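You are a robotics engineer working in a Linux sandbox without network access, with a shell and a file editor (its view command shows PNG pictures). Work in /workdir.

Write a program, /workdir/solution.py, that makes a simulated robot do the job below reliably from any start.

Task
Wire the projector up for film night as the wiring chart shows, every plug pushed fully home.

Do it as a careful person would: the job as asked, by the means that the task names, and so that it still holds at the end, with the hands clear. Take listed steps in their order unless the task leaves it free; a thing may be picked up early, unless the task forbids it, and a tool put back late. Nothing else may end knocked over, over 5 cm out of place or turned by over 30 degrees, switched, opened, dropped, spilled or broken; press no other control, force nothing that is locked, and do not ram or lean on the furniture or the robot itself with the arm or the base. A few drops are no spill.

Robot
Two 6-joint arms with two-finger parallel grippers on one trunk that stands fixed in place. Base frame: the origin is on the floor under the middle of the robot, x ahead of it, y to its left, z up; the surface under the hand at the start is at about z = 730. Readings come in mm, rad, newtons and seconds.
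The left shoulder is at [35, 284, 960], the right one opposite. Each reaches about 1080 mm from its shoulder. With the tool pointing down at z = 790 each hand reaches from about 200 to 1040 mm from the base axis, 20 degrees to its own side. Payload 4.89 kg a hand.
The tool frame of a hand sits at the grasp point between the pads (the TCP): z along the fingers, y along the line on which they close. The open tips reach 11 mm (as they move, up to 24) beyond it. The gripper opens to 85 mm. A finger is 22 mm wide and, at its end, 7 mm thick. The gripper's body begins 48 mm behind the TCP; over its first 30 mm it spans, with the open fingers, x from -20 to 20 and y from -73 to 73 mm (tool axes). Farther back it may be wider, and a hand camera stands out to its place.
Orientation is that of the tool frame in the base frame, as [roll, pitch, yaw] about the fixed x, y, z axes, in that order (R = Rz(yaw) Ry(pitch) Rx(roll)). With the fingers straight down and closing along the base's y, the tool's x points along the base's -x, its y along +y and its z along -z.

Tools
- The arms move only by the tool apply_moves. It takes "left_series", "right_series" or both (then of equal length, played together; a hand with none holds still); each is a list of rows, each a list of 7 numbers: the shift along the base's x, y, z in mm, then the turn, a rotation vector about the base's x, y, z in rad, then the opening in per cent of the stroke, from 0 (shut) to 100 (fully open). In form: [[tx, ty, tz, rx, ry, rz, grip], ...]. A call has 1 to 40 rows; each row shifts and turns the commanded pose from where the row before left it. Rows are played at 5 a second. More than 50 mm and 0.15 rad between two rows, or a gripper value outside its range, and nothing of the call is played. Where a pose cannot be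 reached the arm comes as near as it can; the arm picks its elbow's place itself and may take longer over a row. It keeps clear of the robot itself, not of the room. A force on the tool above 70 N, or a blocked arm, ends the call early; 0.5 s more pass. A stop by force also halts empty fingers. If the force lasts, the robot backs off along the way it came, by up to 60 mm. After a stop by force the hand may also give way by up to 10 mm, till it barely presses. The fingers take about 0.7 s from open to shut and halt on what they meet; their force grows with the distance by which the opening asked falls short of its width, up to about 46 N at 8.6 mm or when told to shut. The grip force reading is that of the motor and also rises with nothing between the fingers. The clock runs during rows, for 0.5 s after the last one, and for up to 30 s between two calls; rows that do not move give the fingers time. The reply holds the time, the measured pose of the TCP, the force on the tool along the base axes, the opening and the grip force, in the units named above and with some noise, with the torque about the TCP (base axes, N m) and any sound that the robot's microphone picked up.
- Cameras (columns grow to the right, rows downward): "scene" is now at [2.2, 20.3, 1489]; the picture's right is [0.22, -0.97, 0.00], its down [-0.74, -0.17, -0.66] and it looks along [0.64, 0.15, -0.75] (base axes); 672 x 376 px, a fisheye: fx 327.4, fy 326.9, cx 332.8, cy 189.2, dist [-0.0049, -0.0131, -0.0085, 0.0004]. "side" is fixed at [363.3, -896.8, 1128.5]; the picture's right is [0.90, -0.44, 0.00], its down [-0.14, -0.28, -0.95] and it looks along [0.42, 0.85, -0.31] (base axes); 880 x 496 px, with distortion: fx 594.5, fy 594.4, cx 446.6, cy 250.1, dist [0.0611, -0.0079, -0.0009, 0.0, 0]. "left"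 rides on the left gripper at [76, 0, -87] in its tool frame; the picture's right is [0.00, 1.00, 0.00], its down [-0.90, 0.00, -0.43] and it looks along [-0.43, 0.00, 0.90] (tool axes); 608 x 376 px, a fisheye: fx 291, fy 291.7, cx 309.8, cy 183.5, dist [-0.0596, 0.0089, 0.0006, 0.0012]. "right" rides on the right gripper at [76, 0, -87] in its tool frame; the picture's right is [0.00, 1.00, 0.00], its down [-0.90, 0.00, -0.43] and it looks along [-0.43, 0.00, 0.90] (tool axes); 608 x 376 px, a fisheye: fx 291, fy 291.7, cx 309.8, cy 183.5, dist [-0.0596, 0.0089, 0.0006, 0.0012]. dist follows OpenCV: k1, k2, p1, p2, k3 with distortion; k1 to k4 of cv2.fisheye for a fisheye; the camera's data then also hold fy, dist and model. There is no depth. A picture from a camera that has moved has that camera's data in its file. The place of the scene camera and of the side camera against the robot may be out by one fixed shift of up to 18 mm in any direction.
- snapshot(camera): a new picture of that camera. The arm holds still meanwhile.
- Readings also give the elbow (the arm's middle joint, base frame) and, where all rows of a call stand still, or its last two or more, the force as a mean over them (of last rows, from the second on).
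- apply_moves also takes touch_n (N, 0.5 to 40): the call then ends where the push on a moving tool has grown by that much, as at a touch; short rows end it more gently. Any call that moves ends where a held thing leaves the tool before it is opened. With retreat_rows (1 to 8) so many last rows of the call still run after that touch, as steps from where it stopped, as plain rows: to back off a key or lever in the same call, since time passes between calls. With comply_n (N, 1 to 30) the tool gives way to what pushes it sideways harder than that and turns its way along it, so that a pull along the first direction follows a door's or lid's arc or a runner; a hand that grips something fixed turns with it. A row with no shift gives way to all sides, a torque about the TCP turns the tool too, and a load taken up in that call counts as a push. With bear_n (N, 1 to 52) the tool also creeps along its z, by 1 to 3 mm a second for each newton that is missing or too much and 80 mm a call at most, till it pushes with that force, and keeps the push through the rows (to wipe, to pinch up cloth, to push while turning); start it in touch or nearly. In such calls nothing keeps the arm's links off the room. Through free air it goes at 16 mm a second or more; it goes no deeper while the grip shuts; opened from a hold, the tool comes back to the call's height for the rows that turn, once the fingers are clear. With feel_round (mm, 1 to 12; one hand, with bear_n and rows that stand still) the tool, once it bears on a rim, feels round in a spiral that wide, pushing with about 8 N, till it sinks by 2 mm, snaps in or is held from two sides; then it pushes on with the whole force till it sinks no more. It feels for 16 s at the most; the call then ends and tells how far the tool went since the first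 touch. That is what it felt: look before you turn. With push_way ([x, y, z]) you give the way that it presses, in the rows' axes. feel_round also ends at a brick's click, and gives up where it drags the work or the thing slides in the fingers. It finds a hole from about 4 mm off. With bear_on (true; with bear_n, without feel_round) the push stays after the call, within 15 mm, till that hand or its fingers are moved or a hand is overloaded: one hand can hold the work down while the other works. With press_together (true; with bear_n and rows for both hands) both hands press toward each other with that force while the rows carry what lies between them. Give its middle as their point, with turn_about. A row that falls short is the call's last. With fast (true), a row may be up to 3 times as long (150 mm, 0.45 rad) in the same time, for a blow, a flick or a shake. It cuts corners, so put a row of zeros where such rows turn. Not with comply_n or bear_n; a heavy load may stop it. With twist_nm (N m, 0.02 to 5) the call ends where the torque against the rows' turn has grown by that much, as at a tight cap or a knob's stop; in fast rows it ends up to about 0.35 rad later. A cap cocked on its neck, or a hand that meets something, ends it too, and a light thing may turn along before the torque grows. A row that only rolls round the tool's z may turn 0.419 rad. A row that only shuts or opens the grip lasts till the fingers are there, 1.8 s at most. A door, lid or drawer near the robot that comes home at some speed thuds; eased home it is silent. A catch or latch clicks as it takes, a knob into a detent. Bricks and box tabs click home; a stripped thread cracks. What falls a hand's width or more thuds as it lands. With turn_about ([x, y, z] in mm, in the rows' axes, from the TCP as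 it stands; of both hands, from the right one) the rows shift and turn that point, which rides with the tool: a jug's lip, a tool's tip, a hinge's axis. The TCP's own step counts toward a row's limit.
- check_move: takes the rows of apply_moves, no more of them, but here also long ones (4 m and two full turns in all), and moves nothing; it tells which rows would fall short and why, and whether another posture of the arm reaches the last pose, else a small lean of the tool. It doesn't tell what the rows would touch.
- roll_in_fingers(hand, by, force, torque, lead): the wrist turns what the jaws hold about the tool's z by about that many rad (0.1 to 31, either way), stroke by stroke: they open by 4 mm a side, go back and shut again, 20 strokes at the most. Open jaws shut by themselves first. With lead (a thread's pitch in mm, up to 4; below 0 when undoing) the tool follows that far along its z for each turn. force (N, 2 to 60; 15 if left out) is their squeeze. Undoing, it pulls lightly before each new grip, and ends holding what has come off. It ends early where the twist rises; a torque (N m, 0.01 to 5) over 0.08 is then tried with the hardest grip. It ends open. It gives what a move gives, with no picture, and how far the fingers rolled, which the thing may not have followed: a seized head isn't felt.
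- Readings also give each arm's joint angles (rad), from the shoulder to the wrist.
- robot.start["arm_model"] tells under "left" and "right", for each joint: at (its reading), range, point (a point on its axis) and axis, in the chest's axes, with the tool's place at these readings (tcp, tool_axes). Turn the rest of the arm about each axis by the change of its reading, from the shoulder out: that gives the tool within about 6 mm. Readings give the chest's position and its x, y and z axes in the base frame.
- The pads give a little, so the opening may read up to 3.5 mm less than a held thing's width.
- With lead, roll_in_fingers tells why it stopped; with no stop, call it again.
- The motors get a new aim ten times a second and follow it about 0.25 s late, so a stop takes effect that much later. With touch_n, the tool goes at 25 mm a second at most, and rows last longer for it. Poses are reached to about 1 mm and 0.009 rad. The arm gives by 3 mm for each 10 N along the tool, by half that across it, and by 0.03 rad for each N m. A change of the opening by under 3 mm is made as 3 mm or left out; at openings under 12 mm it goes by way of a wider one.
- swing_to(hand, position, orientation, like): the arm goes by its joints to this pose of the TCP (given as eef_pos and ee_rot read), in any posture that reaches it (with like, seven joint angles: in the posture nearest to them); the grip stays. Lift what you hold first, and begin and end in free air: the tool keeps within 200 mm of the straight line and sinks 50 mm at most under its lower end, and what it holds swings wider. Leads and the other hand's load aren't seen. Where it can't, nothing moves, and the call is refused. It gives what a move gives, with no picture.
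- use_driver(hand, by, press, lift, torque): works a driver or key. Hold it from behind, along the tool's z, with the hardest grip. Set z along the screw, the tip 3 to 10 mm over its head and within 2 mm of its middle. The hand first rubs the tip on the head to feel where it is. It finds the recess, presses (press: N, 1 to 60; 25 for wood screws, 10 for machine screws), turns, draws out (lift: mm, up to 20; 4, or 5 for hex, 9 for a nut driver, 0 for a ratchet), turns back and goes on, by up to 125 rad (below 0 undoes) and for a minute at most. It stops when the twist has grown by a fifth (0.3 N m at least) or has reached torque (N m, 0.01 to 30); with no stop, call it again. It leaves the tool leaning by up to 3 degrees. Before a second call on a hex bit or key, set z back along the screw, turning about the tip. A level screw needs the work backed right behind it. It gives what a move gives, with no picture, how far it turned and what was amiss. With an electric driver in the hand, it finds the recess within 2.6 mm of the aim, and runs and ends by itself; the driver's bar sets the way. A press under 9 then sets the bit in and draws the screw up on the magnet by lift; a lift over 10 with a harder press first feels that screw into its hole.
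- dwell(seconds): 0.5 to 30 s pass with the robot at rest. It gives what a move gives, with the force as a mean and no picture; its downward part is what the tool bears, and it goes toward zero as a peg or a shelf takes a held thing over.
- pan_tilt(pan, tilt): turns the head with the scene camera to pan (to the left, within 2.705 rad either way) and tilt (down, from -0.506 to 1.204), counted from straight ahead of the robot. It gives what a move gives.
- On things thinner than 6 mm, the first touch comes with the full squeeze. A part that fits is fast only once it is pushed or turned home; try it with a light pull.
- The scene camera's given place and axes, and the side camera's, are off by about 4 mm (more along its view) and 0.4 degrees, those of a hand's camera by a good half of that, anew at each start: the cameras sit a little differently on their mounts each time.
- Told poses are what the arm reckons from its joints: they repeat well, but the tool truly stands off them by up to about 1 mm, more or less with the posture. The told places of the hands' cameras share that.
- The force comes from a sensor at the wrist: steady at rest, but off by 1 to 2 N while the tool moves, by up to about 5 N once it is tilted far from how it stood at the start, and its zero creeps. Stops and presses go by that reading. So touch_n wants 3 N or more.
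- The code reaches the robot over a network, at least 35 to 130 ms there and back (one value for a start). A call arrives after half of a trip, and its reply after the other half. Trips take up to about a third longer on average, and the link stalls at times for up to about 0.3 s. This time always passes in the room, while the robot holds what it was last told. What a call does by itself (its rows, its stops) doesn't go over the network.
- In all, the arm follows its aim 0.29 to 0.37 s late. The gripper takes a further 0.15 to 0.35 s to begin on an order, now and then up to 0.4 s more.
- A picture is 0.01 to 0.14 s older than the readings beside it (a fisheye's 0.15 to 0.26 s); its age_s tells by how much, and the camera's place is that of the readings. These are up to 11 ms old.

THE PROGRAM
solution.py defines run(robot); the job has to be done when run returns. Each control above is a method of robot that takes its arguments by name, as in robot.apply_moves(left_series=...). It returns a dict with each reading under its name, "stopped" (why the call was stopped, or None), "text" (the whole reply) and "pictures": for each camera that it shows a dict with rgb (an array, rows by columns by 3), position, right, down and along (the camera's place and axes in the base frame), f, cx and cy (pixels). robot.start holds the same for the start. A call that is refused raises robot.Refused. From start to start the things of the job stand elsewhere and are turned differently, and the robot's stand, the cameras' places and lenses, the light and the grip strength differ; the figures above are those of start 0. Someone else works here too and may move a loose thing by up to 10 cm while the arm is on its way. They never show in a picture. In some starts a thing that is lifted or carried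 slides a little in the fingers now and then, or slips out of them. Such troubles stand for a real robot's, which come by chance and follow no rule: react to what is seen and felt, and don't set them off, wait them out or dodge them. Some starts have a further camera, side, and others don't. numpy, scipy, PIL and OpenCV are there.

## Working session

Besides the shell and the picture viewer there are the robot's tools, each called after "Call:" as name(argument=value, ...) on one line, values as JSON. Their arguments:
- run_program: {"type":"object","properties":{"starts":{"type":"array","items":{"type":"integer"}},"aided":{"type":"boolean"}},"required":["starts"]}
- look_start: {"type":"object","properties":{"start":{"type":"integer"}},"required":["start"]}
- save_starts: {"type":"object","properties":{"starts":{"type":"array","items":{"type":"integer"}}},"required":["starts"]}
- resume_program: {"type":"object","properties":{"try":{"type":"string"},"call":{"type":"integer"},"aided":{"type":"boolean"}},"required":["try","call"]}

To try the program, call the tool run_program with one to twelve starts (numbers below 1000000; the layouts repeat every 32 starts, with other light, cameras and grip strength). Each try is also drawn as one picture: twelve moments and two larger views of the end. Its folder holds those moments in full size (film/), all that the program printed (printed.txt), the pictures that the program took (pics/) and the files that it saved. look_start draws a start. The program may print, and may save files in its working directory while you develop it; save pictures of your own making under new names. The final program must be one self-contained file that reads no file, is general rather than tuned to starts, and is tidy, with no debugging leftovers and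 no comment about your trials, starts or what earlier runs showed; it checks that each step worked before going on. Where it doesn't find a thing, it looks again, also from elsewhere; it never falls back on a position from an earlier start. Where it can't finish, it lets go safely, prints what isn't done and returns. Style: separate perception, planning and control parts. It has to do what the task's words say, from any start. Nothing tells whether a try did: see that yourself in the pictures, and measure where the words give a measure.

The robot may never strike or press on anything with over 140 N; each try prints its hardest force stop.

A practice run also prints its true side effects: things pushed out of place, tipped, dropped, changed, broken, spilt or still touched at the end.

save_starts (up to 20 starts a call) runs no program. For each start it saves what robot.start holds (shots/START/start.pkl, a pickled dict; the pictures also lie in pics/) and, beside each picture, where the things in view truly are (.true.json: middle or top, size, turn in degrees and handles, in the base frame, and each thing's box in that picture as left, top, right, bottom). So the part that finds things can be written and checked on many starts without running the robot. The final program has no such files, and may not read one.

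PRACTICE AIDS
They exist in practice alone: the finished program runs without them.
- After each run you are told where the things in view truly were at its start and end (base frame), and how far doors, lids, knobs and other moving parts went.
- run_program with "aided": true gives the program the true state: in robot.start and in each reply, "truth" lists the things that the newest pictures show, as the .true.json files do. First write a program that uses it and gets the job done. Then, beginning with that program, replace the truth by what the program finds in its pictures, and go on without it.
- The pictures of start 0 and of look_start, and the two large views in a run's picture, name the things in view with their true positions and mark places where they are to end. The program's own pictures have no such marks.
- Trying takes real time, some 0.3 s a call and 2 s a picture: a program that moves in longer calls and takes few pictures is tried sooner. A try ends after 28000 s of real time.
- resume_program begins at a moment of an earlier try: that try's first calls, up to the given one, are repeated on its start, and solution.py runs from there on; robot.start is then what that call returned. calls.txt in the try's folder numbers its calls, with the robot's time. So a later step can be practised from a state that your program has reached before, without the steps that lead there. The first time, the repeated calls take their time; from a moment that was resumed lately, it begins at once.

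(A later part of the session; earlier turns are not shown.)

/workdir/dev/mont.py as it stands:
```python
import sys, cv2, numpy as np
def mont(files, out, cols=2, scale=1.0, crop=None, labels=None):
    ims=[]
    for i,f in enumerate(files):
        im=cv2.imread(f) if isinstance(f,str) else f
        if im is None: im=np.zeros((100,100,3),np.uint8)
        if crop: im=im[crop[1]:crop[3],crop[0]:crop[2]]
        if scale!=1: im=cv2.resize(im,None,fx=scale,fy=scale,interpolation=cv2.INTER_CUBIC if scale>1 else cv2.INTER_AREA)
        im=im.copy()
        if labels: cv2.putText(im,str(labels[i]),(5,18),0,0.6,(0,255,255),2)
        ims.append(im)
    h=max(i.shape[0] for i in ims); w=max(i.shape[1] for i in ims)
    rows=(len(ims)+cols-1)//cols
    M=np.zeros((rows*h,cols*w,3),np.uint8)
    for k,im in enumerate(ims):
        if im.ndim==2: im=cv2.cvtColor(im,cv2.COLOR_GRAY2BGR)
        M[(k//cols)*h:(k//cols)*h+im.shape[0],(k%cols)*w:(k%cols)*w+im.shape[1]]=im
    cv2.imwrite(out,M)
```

```bash
cd /workdir; cat parts/20_cameras.py parts/30_sockets.py parts/40_plugs.py
```

```text
# =============================================================================
# Perception: pictures
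# =============================================================================

class View:
    """A picture of a hand's fisheye camera, whose mount is off by a shift and a turn."""

    def __init__(self, picture, opening, mount=np.zeros(6)):
        self.rgb = np.asarray(picture["rgb"], np.float32)
        self.grey = self.rgb.mean(axis=2)
        self.focus = np.array([picture["f"], picture["fy"]], float)
        self.centre = np.array([picture["cx"], picture["cy"]], float)
        self.lens = np.array(picture["dist"][:4], float)
        u, _, v = np.linalg.svd(np.array([picture[k] for k in ("right", "down", "along")], float))
        self.told_axes = u @ v
        self.told_place = np.array(picture["position"], float)
        self.clear = self._clear_of_gripper(opening)
        self.set_mount(mount)

    def set_mount(self, mount):
        self.place = self.told_place + mount[:3] @ self.told_axes
        self.axes = Rotation.from_rotvec(mount[3:]).as_matrix() @ self.told_axes

    def _clear_of_gripper(self, opening):
        rows, columns = np.indices(self.grey.shape)
        aside, below = np.abs(columns - self.centre[0]), rows - self.centre[1]
        inner = 1.15 * opening - 18
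        tip = 14 + 18 * (opening / FULL_OPENING) ** 2
        finger = (below > tip) & (aside > inner) & (aside < inner + 56 + 0.5 * (below - tip))
        links = (below > 78) & (aside > inner) & (aside < inner + 150 + 1.2 * (below - 78))
        return ~(finger | links | (below > 155) | (np.hypot(aside, below) > 292))

    def project(self, points):
        local = (points - self.place) @ self.axes.T
        radius = np.hypot(local[..., 0], local[..., 1]) + 1e-9
        angle = np.arctan2(radius, local[..., 2])
        bent = angle * np.polyval([*self.lens[::-1], 1.0], np.minimum(angle, 1.4) ** 2)
        return local[..., :2] * (bent / radius)[..., None] * self.focus + self.centre

    def sample(self, image, points):
        """The image's values at the points, and whether each of them is in view."""
        pixels = self.project(points).astype(np.float32)
        seen = cv2.remap(self.clear.astype(np.uint8), pixels, None, cv2.INTER_NEAREST) > 0
        return cv2.remap(image, pixels, None, cv2.INTER_LINEAR), seen


def best_match(image, template):
    """The template's best correlation, and where: from the image's middle, in pixels."""
    scores = cv2.matchTemplate(image, template, cv2.TM_CCOEFF_NORMED)
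    row, column = np.unravel_index(np.argmax(scores), scores.shape)

    def vertex(line, k):
        if not 0 < k < len(line) - 1:
            return k
        return k + 0.5 * (line[k + 1] - line[k - 1]) / (2 * line[k] - line[k + 1] - line[k - 1] + 1e-9)

    place = np.array([vertex(scores[row], column), vertex(scores[:, column], row)])
    return scores[row, column], place - (np.array(scores.shape[::-1]) - 1) / 2


@lru_cache(maxsize=None)
def lettering(text, stroke=STROKE):
    """The text's ink at 100 pixels an em."""
    ink = np.zeros((CAP_HEIGHT + 1, sum(GLYPHS[letter][0] for letter in text)), np.uint8)
    left = 0
    for letter in text:
        advance, strokes = GLYPHS[letter]
        for line in filter(None, strokes.split(";")):
            corners = np.array([corner.split(",") for corner in line.split()], int)
            corners = (corners * [1, -1] + [left, CAP_HEIGHT]).astype(np.int32)
            cv2.polylines(ink, [corners], False, 1, stroke - 1)
        left += advance
    return ink.astype(np.float32)


# =============================================================================
# Perception: devices and their sockets
# =============================================================================

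FINE = 0.125


@dataclass(frozen=True)
class Mark:
    """A part of a socket's drawing: its middle from the socket's, and its size."""
    right: float
    up: float
    width: float
    height: float


def label_width(label):
    return lettering(label).shape[1] * LABEL_EM / 100


def whole_mark(label):
    return Mark(0.0, 8.0, 2 * round(label_width(label) / 2) + 4.0, 32.0)


def hole_mark(label):
    width, height = SOCKET_HOLES[label.split()[0]]
    return Mark(0.0, 0.0, 2 * round(width / 2) + 8.0, 2 * round(height / 2) + 8.0)


def marks_of(face, label, fine):
    """What there is to see of a socket, as a whole or in parts; a plug hides the hole."""
    half, taken = round(label_width(label) / 2) + 2.0, label in face.taken
    if not fine:
        return [Mark(0.0, LABEL_RISE, 2 * half, 16.0) if taken else whole_mark(label)]
    halves = [Mark(side * half / 2, LABEL_RISE, half, 12.0) for side in (-1, 1)]
    return halves if taken else [hole_mark(label)] + halves


@lru_cache(maxsize=None)
def socket_drawing(label, light_print, mark, step):
    """How the mark looks from straight ahead: brighter than the case above 0, darker below."""
    points = grid(np.array([mark.right, mark.up]), np.array([1, 0]), np.array([0, -1]),
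                  mark.width, mark.height, FINE)
    right, up = points[..., 0], points[..., 1]
    ink = lettering(label)
    scale = 100 / LABEL_EM
    text = ndimage.map_coordinates(ink, [(LABEL_RISE - up) * scale + (ink.shape[0] - 1) / 2,
                                         right * scale + (ink.shape[1] - 1) / 2], order=1)
    width, height = SOCKET_HOLES[label.split()[0]]
    if width == height:
        outside = np.hypot(right, up) - width / 2
    else:
        outside = np.maximum(np.abs(right) - width / 2, np.abs(up) - height / 2)
    print_tone, rim_tone, hole_tone = (1.0, 0.4, -0.2) if light_print else (-1.0, -0.45, -1.1)
    drawing = np.select([outside < 0, outside < SOCKET_RIM], [hole_tone, rim_tone], text * print_tone)
    drawing = cv2.GaussianBlur(drawing.astype(np.float32), (0, 0), max(0.5, 0.7 * step) / FINE)
    return cv2.resize(drawing, (round(mark.width / step), round(mark.height / step)),
                      interpolation=cv2.INTER_AREA)


@dataclass
class Sighting:
    """Where a view shows a point of a face."""
    view: View
    right: float
    up: float
    pixel: np.ndarray
    score: float


def sight_mark(view, face, label, mark, radius, step=0.5):
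    """Looks for a mark within the radius of where the face's pose puts it."""
    right = dict(face.shape.sockets)[label] + mark.right
    points = grid(face.point(right, mark.up), rightward(face.heading), -UP,
                  mark.width + 2 * radius, mark.height + 2 * radius, step)
    patch, seen = view.sample(view.grey, points)
    margin = round(radius / step)
    if seen[margin:-margin, margin:-margin].mean() < 0.85:
        return None
    patch[~seen] = np.median(patch[seen])
    score, shift = best_match(patch, socket_drawing(label, face.shape.light_print, mark, step))
    found = face.point(right + shift[0] * step, mark.up - shift[1] * step)
    return Sighting(view, right, mark.up, view.project(found), score)


def sight_face(views, face, radius, fine):
    sightings = [sight_mark(view, face, label, mark, radius)
                 for view in views for label, _ in face.shape.sockets for mark in marks_of(face, label, fine)]
    return [s for s in sightings if s]


def solve_face(sightings, face, with_mount=False):
    """The pose, and if asked the camera's mount, that explain the sightings best."""
    views = {s.view for s in sightings}

    def posed(x):
        return replace(face, middle=x[:3].copy(), heading=x[3])

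    def misfit(x):
        trial = posed(x)
        priors = [(x[2] - TABLE_Z - SOCKET_HEIGHT) / (3.0 if with_mount else 0.8), (x[3] - face.heading) / 0.15]
        if with_mount:
            for view in views:
                view.set_mount(x[4:])
            priors += [*(x[4:7] / 2.5), *(x[7:] / 0.005)]
        errors = [(s.view.project(trial.point(s.right, s.up)) - s.pixel) / 0.3 for s in sightings]
        return np.concatenate([np.ravel(errors), priors])

    first = np.r_[face.middle, face.heading, np.zeros(6 if with_mount else 0)]
    scale = np.array([1, 1, 1, 0.01, 1, 1, 1, 0.005, 0.005, 0.005])[:len(first)]
    best = least_squares(misfit, first, loss="soft_l1", x_scale=scale).x
    misfit(best)
    return posed(best), best[4:]


def fit_face(views, face, with_mount=False):
    """Sharpens a face's pose. Gives it with its score, or None; and the camera's mount."""
    mount = None
    for radius, fine, least in ((12, False, 0.5), (4, False, 0.55), (2, True, 0.65), (2, True, 0.65)):
        sightings = [s for s in sight_face(views, face, radius, fine) if s.score > least]
        if len(sightings) < (2 if fine else 1):
            return None, None
        face, mount = solve_face(sightings, face, with_mount)
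    per_socket = {}
    for s in sight_face(views, face, 1, False):
        per_socket[s.right] = max(per_socket.get(s.right, 0.0), s.score)
    if 2 * len(per_socket) < len(face.shape.sockets) or not per_socket:
        return None, None
    return replace(face, score=float(np.mean(list(per_socket.values())))), mount


def guess_faces(view, names):
    """Sweeps upright strips at socket height through the view; gives the likeliest poses by device."""
    step, length = 1.0, 560
    distances = np.arange(110.0, 400.0, 2.0)
    band = whole_mark("POWER")
    rows, band_z = round(band.height / step), TABLE_Z + SOCKET_HEIGHT + band.up
    guesses = {name: [] for name in names}
    for heading in np.radians(np.arange(-36, 37, 9)):
        right, into = rightward(heading), ahead(heading)
        foot = np.array([*view.place[:2], band_z])
        strips = np.concatenate([grid(foot + d * into, right, -UP, length, band.height, step) for d in distances])
        image, seen = view.sample(view.grey, strips)
        image[~seen] = np.median(image)
        for name in names:
            shape = DEVICES[name]
            for label, place in shape.sockets[:2]:
                drawing = socket_drawing(label, shape.light_print, whole_mark(label), step)
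                scores = cv2.matchTemplate(image, drawing, cv2.TM_CCOEFF_NORMED)[::rows]
                k, column = np.unravel_index(np.argmax(scores), scores.shape)
                aside = (column - (scores.shape[1] - 1) / 2) * step
                middle = foot + distances[k] * into + (aside - place) * right - band.up * UP
                guesses[name].append(Face(name, middle, heading, scores[k, column]))
    return guesses


def find_faces(views, taken):
    """The fronts that the views show, of the devices that are given with their taken sockets."""
    guesses = [guess_faces(view, taken) for view in views]
    fitted = []
    for name in taken:
        likeliest = sorted((g for by_name in guesses for g in by_name[name]), key=lambda g: -g.score)[:4]
        fitted += [fit_face(views, replace(guess, taken=taken[name]))[0] for guess in likeliest]
    faces = {}
    for face in sorted(filter(None, fitted), key=lambda face: -face.score):
        if face.score > 0.72 and all(np.linalg.norm(face.middle - other.middle) > 70 for other in faces.values()):
            faces.setdefault(face.name, face)
    return faces


# =============================================================================
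# Perception: plugs and leads on the table
# =============================================================================

WORK_AREA = (np.array([TABLE_EDGE_X, -700.0]), np.array([1000.0, 560.0]))
MAP_Z = TABLE_Z + 6.0


def colour_shares(rgb, wood):
    """For each lead's colour, how much each pixel looks like it, from 0 to 1."""
    tone = rgb / wood
    red, green, blue = np.moveaxis(tone / (tone.mean(axis=-1, keepdims=True) + 0.08), -1, 0)
    hues = {"red": ramp(red - green, 0.1, 0.65),
            "green": ramp(green - np.maximum(red, blue), 0.02, 0.3),
            "blue": ramp(blue - green, 0.3, 0.75)}
    darkness = ramp(tone.min(axis=-1), 0.85, 0.4)
    shares = {colour: np.maximum(hue, ramp(hue, 0.1, 0.5) * darkness) for colour, hue in hues.items()}
    shares["black"] = ramp(tone.max(axis=-1), 0.75, 0.45) * ramp(np.maximum.reduce(list(hues.values())), 0.7, 0.3)
    return {colour: share.astype(np.float32) for colour, share in shares.items()}


class TableMap:
    """What one view shows of the table round a centre, as seen from straight above."""

    def __init__(self, view, faces, seated, centre, radius, step):
        self.view, self.step = view, step
        self.low = np.maximum(centre[:2] - radius, WORK_AREA[0])
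        high = np.minimum(centre[:2] + radius, WORK_AREA[1])
        xs, ys = (np.arange(a, b, step) for a, b in zip(self.low, high))
        self.points = np.stack(np.broadcast_arrays(xs[:, None], ys[None, :], MAP_Z), axis=-1)
        rgb, self.seen = view.sample(view.rgb, self.points)
        for box in [box for face in faces for box in face.boxes()] + [plug.box() for plug in seated]:
            self.seen &= ~box.hides(view.place, self.points, 4.0)
        self.seen &= self.points[..., 0] < max(face.middle[0] for face in faces) + 10
        rgb[~self.seen] = np.median(rgb[self.seen], axis=0) if self.seen.any() else 128
        wood = cv2.medianBlur(rgb.astype(np.uint8), 2 * round(30 / step) + 1).astype(np.float32) + 1
        self.wood = np.median(wood, axis=(0, 1))
        self.shares = colour_shares(rgb, wood)
        self.wood_hued = rgb[..., 2] / wood[..., 2] < 1.02 * (rgb[..., 0] / wood[..., 0] + 0.05)

    def at(self, image, places):
        cells = np.moveaxis((places[..., :2] - self.low) / self.step, -1, 0)
        return ndimage.map_coordinates(image, cells, order=1, output=np.float32)

    def _probes(self, shape, middle, heading):
        """Places that a plug lying so would cover or leave bare, with weights that add up to its score."""
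        slant = np.abs((middle - self.view.place) @ turned(heading))
        slant = slant / slant[2]
        length = HALF_BODY + shape.height / 2 * slant[0] * (0.7 if shape.round else 1.0)
        width = shape.width / 2 * np.hypot(1, slant[1]) if shape.round else (shape.width + shape.height * slant[1]) / 2
        lengthwise, crosswise = np.linspace(-0.8, 0.8, 7) * length, np.linspace(-0.6, 0.6, 3) * width
        nose = length + 2.5 if shape.round else length + shape.pin + 2.5
        groups = [
            (0.55, [(x, y) for x in lengthwise for y in (1.5 - width, 0, width - 1.5)]),
            (0.20, [(x, y) for x in (2 - length, length - 2) for y in crosswise]),
            (0.25, [(BOOT_END - x, 0) for x in (-3, 0, 3, 6, 9)]),
            (-0.50, [(x, y) for x in lengthwise for y in (-width - 2, width + 2)]),
            (-0.25, [(nose, y) for y in crosswise]),
            (-1.00, [(nose + 5, y) for y in np.arange(-10, 11, 2.5)]),
            (-0.25, [(-length - x, y * max(width - 1.5, 5.5)) for x in (2.5, 5, 9) for y in (-1, 1)]),
        ]
        offsets = np.array([place for _, places in groups for place in places])
        weights = np.array([weight / len(places) for weight, places in groups for _ in places])
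        return offsets @ turned(heading)[:2, :2].T, weights

    def _best_pose(self, colour, middle, headings, reach, step):
        line = np.arange(-reach, reach + step / 2, step)
        middles = middle[:2] + np.stack(np.meshgrid(line, line), axis=-1).reshape(-1, 2)
        best = None
        for heading in headings:
            offsets, weights = self._probes(PLUGS[colour], middle, heading)
            scores = self.at(self.shares[colour], middles[:, None] + offsets) @ weights
            if best is None or scores.max() > best.score:
                place = np.array([*middles[np.argmax(scores)], TABLE_Z + PLUGS[colour].height / 2])
                best = Plug(colour, place, wrapped(heading), score=float(scores.max()))
        return best

    def plugs(self, colour):
        """The loose plugs of that colour, the clearest first."""
        bulk = cv2.GaussianBlur(self.shares[colour], (0, 0), 4.5 / self.step)
        peaks = (bulk == ndimage.maximum_filter(bulk, round(24 / self.step))) & (bulk > 0.4)
        found = []
        for peak in self.points[peaks][np.argsort(-bulk[peaks])[:6]]:
            plug = self._best_pose(colour, peak, np.radians(np.arange(0, 360, 10)), 10.0, 2.0)
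            plug = self._best_pose(colour, plug.middle, plug.heading + np.radians(np.arange(-8, 9, 2)), 2.5, 0.5)
            nose = np.array([plug.point(along) for along in (18, 22, 26, 30)])
            unseen = 1 - self.at(self.seen.astype(np.float32), nose).mean()
            found.append(replace(plug, score=plug.score - 0.25 * unseen, lead=tuple(self.lead_from(plug, 150.0))))
        return distinct(found)

    def shows_seated(self, plug):
        """How plainly the view shows a seated plug's boot and lead, from 0 to 1; None if they are out of it."""
        points = grid(plug.point(BOOT_END + 3), rightward(plug.heading), ahead(plug.heading), 16, 30, 1.0)
        rgb, seen = self.view.sample(self.view.rgb, points)
        return float(colour_shares(rgb, self.wood)[plug.colour].max(axis=1).mean()) if seen.all() else None

    def covered(self, colour):
        """The places that things of that colour cover; the other things' shadows do not count as black."""
        covered = self.shares[colour] > 0.5
        if colour == "black":
            coloured = np.maximum.reduce([self.shares[other] for other in PLUGS if other != colour]) > 0.5
            gap = ndimage.distance_transform_edt(~coloured) * self.step
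            covered &= (gap > 2.0) & ~(self.wood_hued & (gap < 12.0))
        return self.points[covered][:, :2]

    def lead_from(self, plug, length):
        """Points of the plug's lead, followed from the boot on for that length at most."""
        place, heading, points = plug.point(BOOT_END), plug.heading + np.pi, []
        while 6.0 * len(points) < length:
            headings = heading + np.radians(np.arange(-40, 41, 5))
            ways = np.stack([np.cos(headings), np.sin(headings), 0 * headings], axis=-1)
            rays = place + ways[:, None] * np.arange(3.0, 16.0, 3.0)[:, None]
            scores = self.at(self.shares[plug.colour], rays).mean(axis=1) - 0.1 * np.abs(headings - heading)
            if scores.max() < 0.25:
                break
            place, heading = place + 6.0 * ways[np.argmax(scores)], headings[np.argmax(scores)]
            points.append(place)
        return points


def distinct(plugs, least=0.5):
    """Of plugs that were found at the same place, the clearest."""
    kept = []
    for plug in sorted(plugs, key=lambda p: -p.score):
        if plug.score > least and all(np.linalg.norm(plug.middle - other.middle) > 15 for other in kept):
            kept.append(plug)
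    return kept
```

```bash
cd /workdir; cat parts/50_reach.py parts/60_grasps.py parts/65_order.py; cat dev/harness.py
```

```text
# =============================================================================
# Planning: where the hands can go
# =============================================================================

class Reach:
    """How much stretch an arm has left at a pose, from the robot's own arm model."""

    def __init__(self, start, name):
        model = start["arm_model"][name]
        points = np.array(model["point"]) + start["chest position"]
        normal, wrist_axis = np.array(model["axis"][1]), np.array(model["axis"][5])
        tcp, along = np.array(model["tcp"]) + start["chest position"], np.array(model["tool_axes"][2])

        def in_plane(link):
            return np.linalg.norm(link - (link @ normal) * normal)

        self.pivot = points[0]
        self.length = in_plane(points[3] - points[1]) + in_plane(points[4] - points[3])
        self.wrist_link = abs((points[6] - points[5]) @ wrist_axis)
        self.tool_length = abs((tcp - points[5]) @ along)
        self.offset = (tcp - self.tool_length * along - self.pivot) @ normal

    def spare(self, pose):
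        along = pose.axes[:, 2]
        wrist = pose.place - self.tool_length * along - self.pivot
        swing = heading_of(wrist) - np.arcsin(np.clip(self.offset / np.hypot(*wrist[:2]), -1, 1))
        if abs(pose.heading - swing) > 2.8:
            return -np.inf
        link = np.cross(along, -rightward(swing))
        wrist = wrist - self.wrist_link * link / np.linalg.norm(link)
        return self.length - np.hypot(wrist @ ahead(swing), wrist[2])


def viewpoint(target, heading, lean, distance, above_axis=0.0):
    """The pose whose camera sees the target at that distance, so far ahead of its axis."""
    slope = lean + CAMERA_TILT + above_axis
    camera = target - distance * (np.sin(slope) * ahead(heading) - np.cos(slope) * UP)
    return Pose(camera - tool_axes(heading, lean) @ CAMERA_IN_TOOL, heading, lean)


# =============================================================================
# Planning: room for the gripper, grasps and paths
# =============================================================================

SPARE_REACH = 12.0
TRAVEL_Z = 950.0
HOVER = 80.0


@lru_cache(maxsize=None)
def gripper_hull(opening):
    """Points on the gripper's and its camera's outside, in the tool frame."""
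    spread = opening / 2
    sections = np.array([(FINGER_REACH, 11, spread + 7.5), (0, 11, spread + 9), (-10, 16, spread + 15),
                         (-24, 20, spread + 32), (-48, 20, 0.45 * spread + 54), (-66, 20, 0.22 * spread + 64),
                         (-78, 20, 0.22 * spread + 64), (-90, 38, 45), (-150, 40, 42), (-200, 48, 48)])
    points = []
    for z in np.r_[FINGER_REACH:-90:-6, -90:-200:-12]:
        x, y = (np.interp(-z, -sections[:, 0], sections[:, k]) for k in (1, 2))
        corner = 0.75 if z < -85 else 1.0
        points += [(x * i, y * j, z) if 0 in (i, j) else (corner * x * i, corner * y * j, z)
                   for i in (-1, 0, 1) for j in (-1, 0, 1)]
    points += [(x, y, z) for x in (50, 75, 100) for y in (-24, 0, 24) for z in (-115, -72)]
    return np.array(points, float)


def room_at(pose, opening, boxes, load=()):
    """How far the gripper, with the points of its load, stays from the boxes."""
    points = pose.place + np.vstack([gripper_hull(round(opening)), *load]) @ pose.axes.T
    return min(box.distance(points).min() for box in boxes)


def room_along(poses, opening, boxes, load=()):
    return min(room_at(start.toward(end, part), opening, boxes, load)
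               for start, end in zip(poses, poses[1:]) for part in np.linspace(0.04, 1, 25))


def path_between(start, goal, opening, boxes, load=()):
    """Poses that lead to the goal: straight if there is room, else farther out or higher up."""
    def raised(pose, z, back):
        return pose.shifted(np.array([-back, 0.0, max(0.0, z - pose.place[2])]))

    paths = [[goal]] + [[raised(start, z, back), raised(goal, z, back), goal]
                        for z, back in ((0, 40), (870, 0), (870, 50), (TRAVEL_Z, 0))]
    enough = min(12.0, room_at(start, opening, boxes, load) - 1, room_at(goal, opening, boxes, load) - 1)
    return next((path for path in paths if room_along([start] + path, opening, boxes, load) >= enough), paths[-1])


@dataclass(frozen=True)
class Grasp:
    """A pinch at a spot of a plug or of its lead, with the fingertips so high above the table."""
    hand: str
    plug: Plug
    spot: np.ndarray
    pose: Pose
    opening: float
    height: float
    style: tuple
    cost: float

    @property
    def hover(self):
        return self.pose.shifted(HOVER * UP)

    @property
    def lookout(self):
        """The pose from which the hand sees the plug and the spot."""
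        aside = self.plug.middle - self.spot
        return self.hover.shifted(aside + 0.4 * np.linalg.norm(aside) * UP)

    @property
    def for_plugging(self):
        return self.style[0] == "straight"


def pinch_pose(spot, heading, lean, height=0.0):
    """The pose whose pads close on the spot, with their lowest corner so high above the table."""
    rise = max(spot[2] - TABLE_Z - height, 1.5)
    slope = max(np.tan(lean), 1e-3)
    middle = (min(rise / slope, FINGER_WIDTH * np.cos(lean)) - rise * slope) / 2
    corner = np.array([*spot[:2], TABLE_Z + height]) - middle * ahead(heading)
    return Pose(corner - tool_axes(heading, lean) @ [FINGER_WIDTH / 2, 0, FINGER_REACH], heading, lean)


def straight_pinch(plug, lean):
    return pinch_pose(plug.point(-3.0), plug.heading, lean)


class Clutter:
    """The places on the table that other things than a given plug and its own stretch of lead cover."""

    def __init__(self, maps, plug):
        own = cKDTree([point[:2] for point in [plug.point(x) for x in range(-28, 30, 3)] + list(plug.lead)])
        places = [np.zeros((1, 2))]
        for table in maps:
            for colour in PLUGS:
                covered = table.covered(colour)
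                if len(covered) and colour in (plug.colour, "black"):
                    margin = plug.shape.width / 2 + (5.0 if colour == plug.colour else 2.0)
                    covered = covered[own.query(covered)[0] > margin]
                places.append(covered)
        self.places = np.vstack(places)
        self.tree = cKDTree(self.places)

    def count(self, spot, heading, half_length, half_width):
        near = self.places[self.tree.query_ball_point(spot[:2], np.hypot(half_length, half_width))]
        local = (near - spot[:2]) @ turned(heading)[:2, :2]
        return int(np.all(np.abs(local) < [half_length, half_width], axis=1).sum())

    def room_round(self, plug):
        return self.tree.query([plug.point(x)[:2] for x in range(-30, 25, 9)])[0].min()


class GraspPlanner:
    """Chooses how to take a plug: straight for plugging in, or anyhow to lay it down elsewhere."""

    PLUGGING_LEANS = np.radians([15.0, 25.0])

    def __init__(self, reaches, boxes):
        self.reaches, self.boxes = reaches, boxes

    def fits(self, hand, pose, opening, room=5.0):
        above = pose.shifted(HOVER * UP)
        return (min(self.reaches[hand].spare(pose), self.reaches[hand].spare(above)) > SPARE_REACH
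                and all(room_at(pose.toward(above, part), opening, self.boxes) > room for part in (0, 0.3, 0.6)))

    def ways_to_plug(self, seat):
        """The hands and leans with which a plug can be pushed into its seat."""
        return [(hand, lean) for lean in self.PLUGGING_LEANS for hand in HANDS
                if self.reaches[hand].spare(self.plugging_pose(seat, lean)) > SPARE_REACH + 8]

    @staticmethod
    def plugging_pose(seat, lean):
        lying = replace(seat, middle=np.array([*seat.middle[:2], TABLE_Z + seat.shape.height / 2]))
        return straight_pinch(lying, lean).shifted(seat.middle - lying.middle)

    def straight_grasps(self, task, clutter):
        plug = task.plug
        opening = plug.shape.width + 10.0
        crowded = clutter.count(plug.point(-3.0), plug.heading, 14.0, opening / 2 + FINGER_THICKNESS + 1.5) > 4
        for hand, lean in self.ways_to_plug(task.seat):
            pose = straight_pinch(plug, lean)
            if self.fits(hand, pose, opening):
                spare = self.reaches[hand].spare(self.plugging_pose(task.seat, lean))
                cost = (4 * (lean - self.PLUGGING_LEANS[0]) - min(spare, 100) / 400
                        + 9 * crowded / (1 + task.tries.total()))
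                yield Grasp(hand, plug, plug.middle, pose, opening, 0.0, ("straight", hand, lean), cost)

    def shifting_grasps(self, plug, clutter):
        spots = [(plug.middle, plug.heading, plug.shape.width, 0.0)]
        for k in range(2, len(plug.lead) - 1, 3):
            spot = np.array([*plug.lead[k][:2], TABLE_Z + LEAD_WIDTH / 2])
            spots.append((spot, heading_of(plug.lead[k - 1] - plug.lead[k + 1]), LEAD_WIDTH, 6.0 * k - BOOT_END))
        for spot, heading, width, back in spots:
            covered = clutter.count(spot, heading, 14.0, width / 2 - 1) > 4
            for skew, lean in ((0, 5), (0, 15), (180, 5), (25, 20), (-25, 20), (45, 30), (-45, 30)):
                turn = np.radians(skew)
                opening = width / abs(np.cos(turn)) + FINGER_WIDTH * abs(np.tan(turn)) + 10.0
                crowded = clutter.count(spot, heading + turn, 14.0, opening / 2 + FINGER_THICKNESS + 1.5) > 4
                high = crowded and lean <= 5 and not back
                height = LEAD_WIDTH + 0.3 if high else 0.0
                pose = pinch_pose(spot, wrapped(heading + turn), np.radians(0 if high else lean), height)
                cost = (2 + (1 + back / 100 if back else 0) + abs(np.sin(turn)) + 0.3 * (skew == 180)
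                        + 5 * covered + (0.8 if high else 5 * crowded))
                for hand in HANDS:
                    if self.fits(hand, pose, opening, room=4.0):
                        comfort = min(self.reaches[hand].spare(pose), 150) / 600
                        yield Grasp(hand, plug, spot, pose, opening, height, ("shift", back, skew), cost - comfort)

    def best_grasp(self, task, clutter, hand_at_hand=None):
        """The cheapest grasp; those in a style that was tried in vain cost more."""
        def priced(grasps):
            return [replace(g, cost=g.cost + 1.2 * task.tries[g.style] - 0.3 * (g.hand == hand_at_hand))
                    for g in grasps]

        grasps = [] if task.keep_out else priced(self.straight_grasps(task, clutter))
        if min((g.cost for g in grasps), default=np.inf) > 1.5:
            grasps += priced(self.shifting_grasps(task.plug, clutter))
        return min(grasps, key=lambda g: g.cost, default=None)

    def resting_places(self, task):
        """Ways to lay the plug down, each with what it costs to get there and the turn that it takes."""
        plug, options = task.plug, []
        for shift in grid(np.zeros(3), ahead(0.0), rightward(0.0), 340, 460, 20.0).reshape(-1, 3):
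            middle = np.array([*plug.middle[:2], TABLE_Z + plug.shape.height / 2]) + shift
            if task.free_area.distance(middle) > 0 or (task.keep_out and task.keep_out.distance(middle) < 20):
                continue
            cost = np.linalg.norm(shift) / 100 + np.linalg.norm(middle - task.seat.middle) / 150
            if task.other_end is not None:
                span = max(np.linalg.norm(plug.middle - task.other_end), 230.0)
                cost += max(0.0, np.linalg.norm(middle - task.other_end) - span) / 15
            for turn in np.radians([0, -30, 30, -60, 60, -90, 90]):
                lying = replace(plug, middle=middle, heading=wrapped(plug.heading + turn))
                options.append((cost + 0.8 * abs(turn) + 2 * max(0.0, abs(lying.heading) - 1.8), turn, lying))
        return sorted(options, key=lambda option: option[0])

    def resting_pose(self, task, grasp, clutter):
        """Where the hand can lay the plug down, free to be taken straight."""
        best_cost, best_pose = np.inf, grasp.pose
        ways = self.ways_to_plug(task.seat)
        for cost, turn, lying in self.resting_places(task):
            if cost > best_cost:
                break
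            cost += max(0.0, lying.shape.width / 2 + 26 - clutter.room_round(lying)) / 4
            place = lying.middle + turned(turn) @ (grasp.pose.place - task.plug.middle)
            pose = Pose(np.array([*place[:2], grasp.pose.place[2]]), grasp.pose.heading + turn, grasp.pose.lean)
            if (cost < best_cost and self.fits(grasp.hand, pose, 40, room=8.0)
                    and any(self.fits(hand, straight_pinch(lying, lean), 30, room=25.0) for hand, lean in ways)):
                best_cost, best_pose = cost, pose
        return best_pose


# =============================================================================
# Planning: the order of the work
# =============================================================================

@dataclass
class Task:
    """A loose plug to be plugged in, or just to be moved out of the area that another lead will cover."""
    plug: Plug
    socket: Socket
    seat: Plug
    other_end: np.ndarray
    free_area: Box
    tries: Counter
    keep_out: Box = None


class Bench:
    """The devices, the sockets that the chart names, and how far the work has come."""

    def __init__(self):
        self.faces, self.sockets = {}, []
        self.tries = defaultdict(Counter)

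    def is_done(self, socket):
        return socket.label in self.faces[socket.device].taken

    def mark(self, socket, done):
        face = self.faces[socket.device]
        face.taken = face.taken | {socket.label} if done else face.taken - {socket.label}

    def to_do(self, colour=None):
        return [s for s in self.sockets if not self.is_done(s) and colour in (None, s.colour)]

    def seat(self, socket):
        return self.faces[socket.device].seated(socket.label, socket.colour)

    def seated_plugs(self):
        return [self.seat(socket) for socket in self.sockets if self.is_done(socket)]

    def boxes(self):
        return [box for face in self.faces.values() for box in face.boxes()] + [p.box() for p in self.seated_plugs()]

    def free_area(self):
        """The part of the table where plugs may be laid down."""
        ys = [face.middle[1] for face in self.faces.values()]
        return Box(np.zeros(3), 0.0, (TABLE_EDGE_X + 50, min(ys) - 180, 0), (1000, max(ys) + 80, 2000))

    def partner(self, socket):
        return next(other for other in self.sockets if other.colour == socket.colour and other != socket)

    def is_outer(self, socket):
        middle = np.mean([self.seat(other).middle[1] for other in self.sockets])
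        return abs(self.seat(socket).middle[1] - middle) > abs(self.seat(self.partner(socket)).middle[1] - middle)

    def lead_area(self, socket):
        """The area that the lead will arch over, or close off, once this socket has its plug."""
        here, there = (self.seat(s).middle for s in (socket, self.partner(socket)))
        if self.is_done(self.partner(socket)):
            ys, depth = (here[1], there[1]), 230
        else:
            ys, depth = (here[1], here[1] + 80 * np.sign(there[1] - here[1])), 190
        return Box(np.zeros(3), 0.0, (min(here[0], there[0]) - depth, min(ys) - 25, 0), (1100, max(ys) + 25, 2000))

    def task_for(self, plug, plugs):
        free = sorted(self.to_do(plug.colour), key=lambda socket: self.seat(socket).middle[1])
        twins = [other for other in plugs if other.colour == plug.colour and other is not plug]
        on_left = plug.middle[1] > twins[0].middle[1] if twins else plug.heading > 0
        socket = free[-1] if on_left else free[0]
        if self.is_done(self.partner(socket)):
            twins = [self.seat(self.partner(socket))]
        return Task(plug, socket, self.seat(socket), twins[0].middle if twins else None, self.free_area(),
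                    self.tries[socket])

    def in_the_way(self, task, tasks):
        """The tasks whose plugs this one's lead would cover. Inner plugs get drawn back by their outer ends."""
        area, closes = self.lead_area(task.socket), self.is_done(self.partner(task.socket))
        return [other for other in tasks
                if other.plug.colour != task.plug.colour and area.distance(other.plug.middle) < 0
                and (closes or self.is_outer(other.socket) or self.is_done(self.partner(other.socket)))]

    def order(self, plugs):
        """What can be done next, the best first: outer ends before inner ones, and no lead over a loose plug."""
        tasks = [self.task_for(plug, plugs) for plug in plugs]

        def cost(task):
            area = self.lead_area(task.socket)
            covering = sum(8 if area.distance(other.seat.middle) < 0 else 5 for other in self.in_the_way(task, tasks))
            inner = 0 if self.is_outer(task.socket) else 9 if self.is_done(self.partner(task.socket)) else 15
            return covering + inner + 0.5 * task.tries.total() ** 1.5 - task.plug.middle[0] / 200

        ordered = []
        for task in sorted(tasks, key=cost):
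            if self.is_done(self.partner(task.socket)):
                ordered += [replace(other, keep_out=self.lead_area(task.socket))
                            for other in self.in_the_way(task, tasks) if other.tries.total() < 3]
            ordered.append(task)
        return ordered


# ---- development harness
import pickle as _pk, time as _time
_LOG=open('log.txt','w')
def log(*a): print(*a,file=_LOG,flush=True)
np.set_printoptions(suppress=True,precision=2,linewidth=200)
_VIEWS=[]
class _Spy:
    def __init__(s,r): s._r=r; s.start=r.start; s.Refused=r.Refused; s.n=0; s.truth=r.start.get('truth')
    def __getattr__(s,name):
        def call(**kw):
            s.n+=1
            r=getattr(s._r,name)(**kw)
            s.truth=r.get('truth',s.truth)
            if name=='apply_moves':
                for h in HANDS:
                    if h+'_series' in kw:
                        extra=[l[:110] for l in r['text'].split('\n') if not l.startswith(('left','right','clock','chest','head'))]
                        p=pose_of(np.array(r[h+'_eef_pos']),Rotation.from_euler('xyz',r[h+'_ee_rot']).as_matrix())
                        log(f"#{s.n} t{r['clock']} {h[0]} n{len(kw[h+'_series'])}",r[h+'_eef_pos'],'h%.1f l%.1f'%(np.degrees(p.heading),np.degrees(p.lean)),'F',r[h+'_contact_force'],'w',r[h+'_grip_width'],{k:v for k,v in kw.items() if 'series' not in k and k not in('push_way','turn_about')} or '',extra or '')
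            elif name=='snapshot': log(f'#{s.n} snap',kw['camera'],'view',len(_VIEWS))
            return r
        return call
_look=Hand.look
def _look2(self):
    pic=self.body.robot.snapshot(camera=self.name)["pictures"][self.name]
    k=len(_VIEWS); _VIEWS.append(1)
    d={a:b for a,b in pic.items() if a!='rgb'}
    _pk.dump(dict(pic=d,png=cv2.imencode('.png',pic['rgb'])[1],opening=self.opening,mount=self.mount,hand=self.name,place=self.place,axes=self.axes,truth=self.body.robot.truth),open(f'v{k:03d}.pkl','wb'))
    return View(pic,self.opening,self.mount)
Hand.look=_look2
_run=run
def run(robot):
    _run(_Spy(robot))
def true_plug(job,plug):
    out=[]
    for t in job.body.robot.truth or []:
        if t['name']==plug.colour+' plug':
            h=np.radians(t['yaw']+90); m=np.array(t['centre'])-ahead(h)*(max(t['size'])/2-25)
            if np.linalg.norm(m-plug.middle)<60: out.append(('TRUE',m,round(np.degrees(wrapped(h))),t['tilt']))
    return out
```

```bash
cd /workdir; cat dev/lib.py dev/ev.sh dev/pano.py dev/vw.py; ls runs | tail -30; ls runs/010_* | head -30
```

```text
import glob, json, cv2, numpy as np, sys, os, pickle
src=''.join(open(f).read() for f in sorted(glob.glob('/workdir/parts/*.py')))
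open('/tmp/sol_mod.py','w').write(src)
sys.path.insert(0,'/tmp'); sys.path.insert(0,'/workdir/dev')
from sol_mod import *
from mont import mont
np.set_printoptions(suppress=True,precision=2,linewidth=170)
def load(f,opening=85,mount=np.zeros(6)):
    f=f[:-4] if f.endswith('.png') else f
    d=json.load(open(f+'.json')); d['rgb']=cv2.imread(f+'.png')[:,:,::-1]
    return View(d,opening,mount)
def view(run,k,mount=None):
    d=pickle.load(open(glob.glob(f'/workdir/runs/{run}*/v{k:03d}.pkl')[0] if not os.path.isdir(f'/workdir/runs/{run}') else f'/workdir/runs/{run}/v{k:03d}.pkl','rb'))
    pic=dict(d['pic'],rgb=cv2.imdecode(d['png'],1))
    v=View(pic,d['opening'],d['mount'] if mount is None else mount); v.d=d
    return v
def bgr(a): return np.clip(a,0,255).astype(np.uint8)[...,::-1] if a.ndim==3 else np.clip(a,0,255).astype(np.uint8)
import re
def faces_of(run):
    F={}
    for l in open(f'/workdir/runs/{run}/log.txt'):
        m=re.search(r"name='([A-Z ]+)', middle=array\(\[([^\]]*)\]\), heading=np.float64\(([^)]*)\)",l)
        if m: F[m[1]]=Face(m[1],np.array([float(x) for x in m[2].split(',')]),float(m[3]))
    return F
def true_plugs(truth):
    out=[]
    for t in truth or []:
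        if t['name'].endswith(' plug'):
            h=np.radians(t['yaw']+90); out.append(Plug(t['name'].split()[0],np.array(t['centre'])-ahead(h)*(max(t['size'])/2-25),wrapped(h)))
    return out
def draw_map(M,plugs=(),scale=1.5,shares=False):
    im=bgr(M.view.sample(M.view.rgb,M.points)[0]).copy()
    if shares:
        S=M.shares; im=bgr(255*np.dstack([S['red']+S['black'],S['green']+S['black'],S['blue']+S['black']])).copy()
    im[~M.seen]=(im[~M.seen]*0.5+np.array([60,0,60])).astype(np.uint8)
    im=cv2.resize(im,None,fx=scale,fy=scale,interpolation=cv2.INTER_LINEAR)
    px=lambda p: tuple(int(round((a+.5)*scale-.5)) for a in ((p[:2]-M.low)/M.step)[::-1])
    for p in plugs:
        cv2.arrowedLine(im,px(p.middle),px(p.point(25)),(0,255,255),1,cv2.LINE_AA,tipLength=.3)
        for q in M.lead_from(p,120): cv2.circle(im,px(q),1,(255,255,0),-1)
    im=im[::-1,::-1].copy()
    for p in plugs:
        x,y=px(p.middle); cv2.putText(im,f'{p.score:.2f}',(im.shape[1]-x-12,im.shape[0]-y-14),0,0.4,(255,0,255),1)
    return im

def survey_views(run):
    """For each survey: its three view numbers and the event lines before it."""
    L=open(f'/workdir/runs/{run}/log.txt').read().split('\n'); out=[]; ks=[]; ev=[]
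    for l in L:
        if l.startswith('#') and ' snap ' in l and 'view' in l: ks.append(int(l.split()[-1]))
        elif l.startswith(('CHOSEN','  RESULT','  SETBACK','  rest')): ev.append(l)
        elif l.startswith('VIEWS'): out.append((ks[-3:],ev)); ev=[]
    return out
def panorama(run,ks,step=2.0,text=''):
    V=[view(run,k) for k in ks]; mid=np.mean([v.place[1] for v in V])
    pts=grid(np.array([765,mid-25,733.]),np.array([0,-1.,0]),np.array([-1.,0,0]),1160,380,step)
    best=np.full(pts.shape[:2],1e9); im=np.zeros(pts.shape,np.float32)
    for v in V:
        rgb,seen=v.sample(v.rgb,pts); rgb*=150/np.median(rgb[seen]); d=abs(pts[...,1]-v.place[1])+1e3*~seen
        im[d<best]=rgb[d<best]; best=np.minimum(best,d)
    im=bgr(im).copy(); cv2.putText(im,text,(3,im.shape[0]-4),0,0.4,(0,255,255),1); return im
def sheet(ims,cols,path='/workdir/view/a.png'):
    ims=list(ims)+[ims[0]*0]*(-len(ims)%cols)
    cv2.imwrite(path,np.vstack([np.hstack(ims[i:i+cols]) for i in range(0,len(ims),cols)]))
#!/bin/bash
# compact event list of a run
grep -E 'CHOSEN|SETBACK|RESULT|  rest|gripped|SNAG|HOOKED|FOUND|pop|thud|above 70|too high|blocked' /workdir/runs/$1/log.txt | sed -E 's/np.float(64|32)//g; s/array//g; s/0\.2617993877991494/15/g; s/0\.4363323129985824/25/g; s/[(),]//g; s/ lead into//; s/(gripped [0-9.]+).*/\1/; s/RESULT.*/OK/; s/FOUND.*/FOUND/; s/straight (left|right)//; s/([0-9])\.[0-9]+ /\1 /g; s/\.[0-9]*( *)\]/]/g; s/ +/ /g' | tr -d "'" | cut -c1-${2:-130} | tr '\n' ' ' | sed -E 's/CHOSEN/\n/g; s/ +/ /g'; echo
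import sys; sys.path.insert(0,'/workdir/dev')
from lib import *
# pano.py run[:i,j,k] ...
ims=[]
for a in sys.argv[1:]:
    run,_,sel=a.partition(':'); S=survey_views(run)
    for i in ([int(x) for x in sel.split(',')] if sel else range(len(S))):
        nxt=S[i+1][1] if 0<=i<len(S)-1 else []
        ims.append(panorama(run,S[i][0],2.0,f"{run[4:]} #{i} next: "+(re.sub(r"lead into |[()']|np.float64",'',nxt[0][7:])[:70] if nxt else '')))
sheet(ims,2)
import sys; sys.path.insert(0,'/workdir/dev')
from lib import *
ims=[]
for a in sys.argv[1:]:
    run,_,sel=a.partition(':')
    for k in sel.split(','):
        im=bgr(view(run,int(k)).rgb)[::-1,::-1][:, 74:534].copy(); cv2.putText(im,run[4:]+' '+k,(3,370),0,0.45,(0,255,255),1); ims.append(im)
sheet(ims,3)
006_start0
007_start0
008_start1
008_start11
008_start19
008_start21
008_start23
008_start26
008_start28
008_start3
008_start30
008_start31
008_start5
008_start8
009_start0
009_start11
009_start14
009_start2
009_start20
009_start31
009_start4
009_start6
010_start0
010_start13
010_start2
010_start21
010_start31
010_start4
010_start5
010_start6
runs/010_start0:
calls.txt
film
film.png
log.txt
pics
printed.txt
solution.py
v000.pkl
v001.pkl
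v002.pkl
v003.pkl
v004.pkl
v005.pkl
v006.pkl
v007.pkl
v008.pkl
v009.pkl
v010.pkl
v011.pkl
v012.pkl
v013.pkl
v014.pkl
v015.pkl
v016.pkl
v017.pkl
v018.pkl
v019.pkl
v020.pkl
v021.pkl
```

```bash
cd /workdir; for s in 2 5 6; do echo "== $s"; dev/ev.sh 010_start$s; done; python dev/pano.py 010_start2:0,2,4,6,8,10,12,14,16,20
```

```text
== 2
FOUND 
 green LOUDSPEAKER AUDIO [756 166] left shift 0 0 gripped 10.5 rest [717 167 758 ] 86 
 blue MEDIA PLAYER LAN [ 668. -416] right straight right 15 gripped 15.9 OK 
 black MEDIA PLAYER VIDEO [ 789 -311] right straight right 15 gripped 20.7 OK 
 green LOUDSPEAKER AUDIO [718 169] left straight left 15 gripped 10.8 OK 
 red POWER SUPPLY POWER [749 330] left straight left 15 gripped 12.0 SETBACK the socket is not where it was seen 
 red POWER SUPPLY POWER [748 333] left straight left 25 gripped 12.0 SETBACK the plug is not in its socket 
 red POWER SUPPLY POWER [738. 176] left shift 0 180 SETBACK the plug is not where it was seen 
 blue MODEM LAN [ 683 -163] right shift 0 0 SETBACK something is in the fingers way 
 blue MODEM LAN [ 683 -162] right shift 0 180 SETBACK something is in the fingers way 
 blue MODEM LAN [ 683 -163] right straight right 15 SETBACK something is in the fingers way 
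 blue MODEM LAN [ 683 -162] right straight right 25 SETBACK something is in the fingers way 
 blue MODEM LAN [ 683 -163] right straight right 15 SETBACK something is in the fingers way 
 black PROJECTOR VIDEO 2 [686. -13] left shift 0 0 CLEAR gripped 20.7 rest [ 750 -154 758 ] 96 
 green PROJECTOR AUDIO [ 719 -160] right shift 0 0 gripped 0.0 SETBACK the fingers closed on nothing HOOKED [ 719 -160 776] [ 0 -0 0] 
 green PROJECTOR AUDIO [ 718 -159] right shift 0 180 SETBACK something is in the fingers way 
 green PROJECTOR AUDIO [ 720 -159] right straight right 15 gripped 9.9 #449 t896 r n18 [767 -5 852] h3 l37 F [0 0 0] w 0 {touch_n: 8.0} [heard: thud stopped in row 2 right hand: the held thing left the SETBACK the plug has slipped 
 red POWER SUPPLY POWER [703 89] left shift 0 0 SETBACK the plug is not where it was seen 
 red POWER SUPPLY POWER [703. 90] right straight right 25 SETBACK the plug is not where it was seen 
 red POWER SUPPLY POWER [703. 90] left straight left 15 SETBACK the plug is not where it was seen 
 red POWER SUPPLY POWER [703. 90] left straight left 25 SETBACK the plug is not where it was seen 
 red POWER SUPPLY POWER [703 89] right straight right 25 SETBACK the plug is not where it was seen 
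 red POWER SUPPLY POWER [703. 90] left shift 37 0 SETBACK the plug is not where it was seen 
 red POWER SUPPLY POWER [703. 90] left straight left 15 SETBACK the plug is not where it was seen 
 red PROJECTOR POWER [773 -70] right shift 0 0 gripped 11.7 rest [ 753 -111 758 ] -68 
 blue MODEM LAN [ 671 -183] right straight right 25 gripped 15.9 OK 
 red POWER SUPPLY POWER [853. 164] left straight left 25 gripped 12.0 SETBACK the plug is not in its socket 
== 5
FOUND 
 red POWER SUPPLY POWER [775 300] left shift 0 -45 gripped 11.5 rest [731 275 756] 59 
 black MEDIA PLAYER VIDEO [ 741 -420] right straight right 15 gripped 20.8 SETBACK the plug is not in its socket 
 red POWER SUPPLY POWER [730 295] left straight left 15 gripped 12.0 OK 
 blue MEDIA PLAYER LAN [ 624 -439] right straight right 15 gripped 16.0 OK 
 green LOUDSPEAKER AUDIO [ 738 -141] right shift 0 0 SETBACK the plug is not where it was seen 
 green LOUDSPEAKER AUDIO [ 737 -146] right shift 0 180 SETBACK the plug is not where it was seen 
 green LOUDSPEAKER AUDIO [ 738 -142] left straight left 15 SETBACK the plug is not where it was seen 
 green LOUDSPEAKER AUDIO [854 176] left shift 109 -25 SETBACK the plug is not where it was seen 
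 green LOUDSPEAKER AUDIO [ 738 -142] left straight left 25 gripped 3.2 rest [ 734 -121 756 ] -102 
 red PROJECTOR POWER [ 815 -109] right shift 0 25 gripped 12.0 rest [810. -92 756] 15 
 green LOUDSPEAKER AUDIO [ 714. -179] right shift 0 25 SETBACK the plug is not where it was seen 
 red PROJECTOR POWER [818 -98] left straight left 15 gripped 12.0 OK 
 green LOUDSPEAKER AUDIO [857 200] left shift 55 0 gripped 2.5 rest [697 193 756] -7 SNAG [740 186 793] [ 3. -1 -0] SETBACK the lead is caught SNAG [743. 185 806] [ 6 -2 -2] SETBACK2 the lead is caught HOOKED [737. 186 815] [ 1 -1 -0] #386 t731 l n10 [727 234 859] h-0 l19 F [-0 -1 -1] w 85 [heard: pop stops so far: 1 the hardest at 92 N stopped in row 5 left hand #386 t731 r n10 [589 -535 985] h0 l3 F [0 -0 -0] w 85 [heard: pop stops so far: 1 the hardest at 92 N stopped in row 5 left hand: FOUND 
 black MEDIA PLAYER VIDEO [730 -30] right shift 0 0 SETBACK the plug is not where it was seen 
 green LOUDSPEAKER AUDIO [819 227] left shift 0 -45 gripped 10.8 OK FOUND 
 green PROJECTOR AUDIO [ 713 -128] right straight right 15 gripped 12.0 rest [753 -90 758 ] -98 SETBACK the plug has slipped 
 blue MODEM LAN [ 680. -161] right shift 0 0 gripped 16.0 rest [ 739 -196 758 ] 88 
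 blue MODEM LAN [ 736 -198] right straight right 15 gripped 16.0 OK 
 black PROJECTOR VIDEO 2 [722. 7] right shift 163 0 CLEAR gripped 21.2 rest [764. -73 758 ] 76 
 green PROJECTOR AUDIO [ 728 -162] right straight right 15 gripped 10.8 OK 
 black PROJECTOR VIDEO 2 [764 -69] right straight right 15 gripped 20.8 OK SETBACK no loose plug is in sight and in reach 
== 6
FOUND 
 black MEDIA PLAYER VIDEO [ 737. -320] right straight right 15 gripped 20.9 rest [ 757 -322 758 ] -92 
 red POWER SUPPLY POWER [733 250] left straight left 15 gripped 12.1 SETBACK the plug is not in its socket 
 blue MEDIA PLAYER LAN [ 702. -495] right straight right 15 gripped 16.0 OK 
 red POWER SUPPLY POWER [770. 157] left shift 0 0 SETBACK the plug is not where it was seen 
 green LOUDSPEAKER AUDIO [664 286] left straight left 15 gripped 10.8 SETBACK the socket is not where it was seen 
 black MEDIA PLAYER VIDEO [ 757 -321] right straight right 15 gripped 21.2 OK 
 green LOUDSPEAKER AUDIO [666 294] left straight left 25 gripped 10.8 OK 
 blue MODEM LAN [ 724 -153] right shift 0 0 SETBACK something is in the fingers way 
 blue MODEM LAN [ 721 -157] right shift 0 180 gripped 16.0 rest [ 781 -219 758 ] -106 
 blue MODEM LAN [ 782 -211 ] right straight right 15 gripped 16.0 OK 
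 black PROJECTOR VIDEO 2 [775 5] right shift 0 -25 CLEAR gripped 20.9 rest [635 -75 758 ] 72 
 green PROJECTOR AUDIO [ 701 -143 ] right straight right 15 gripped 10.8 OK 
 red PROJECTOR POWER [ 820 -168] right shift 0 45 gripped 12.1 rest [ 754 -126 756] -21 
 red POWER SUPPLY POWER [848 150] left straight left 25 gripped 12.1 SETBACK the plug is not in its socket 
 red PROJECTOR POWER [ 753 -137] right shift 0 0 CLEAR gripped 12.1 rest [733 -97. 754] -72 
 red POWER SUPPLY POWER [696. 115] left straight left 25 SETBACK the plug is not where it was seen 
 red POWER SUPPLY POWER [696. 115] left shift 0 180 SETBACK the plug is not where it was seen 
 red POWER SUPPLY POWER [695 115] left straight left 25 SETBACK the plug is not where it was seen 
 black PROJECTOR VIDEO 2 [635 -76] right straight right 15 gripped 20.9 OK 
 red PROJECTOR POWER [734 -99] left straight left 15 gripped 12.1 OK 
 red POWER SUPPLY POWER [689. 80] right straight right 25 SETBACK the plug is not where it was seen SETBACK no loose plug is in sight and in reach 
```

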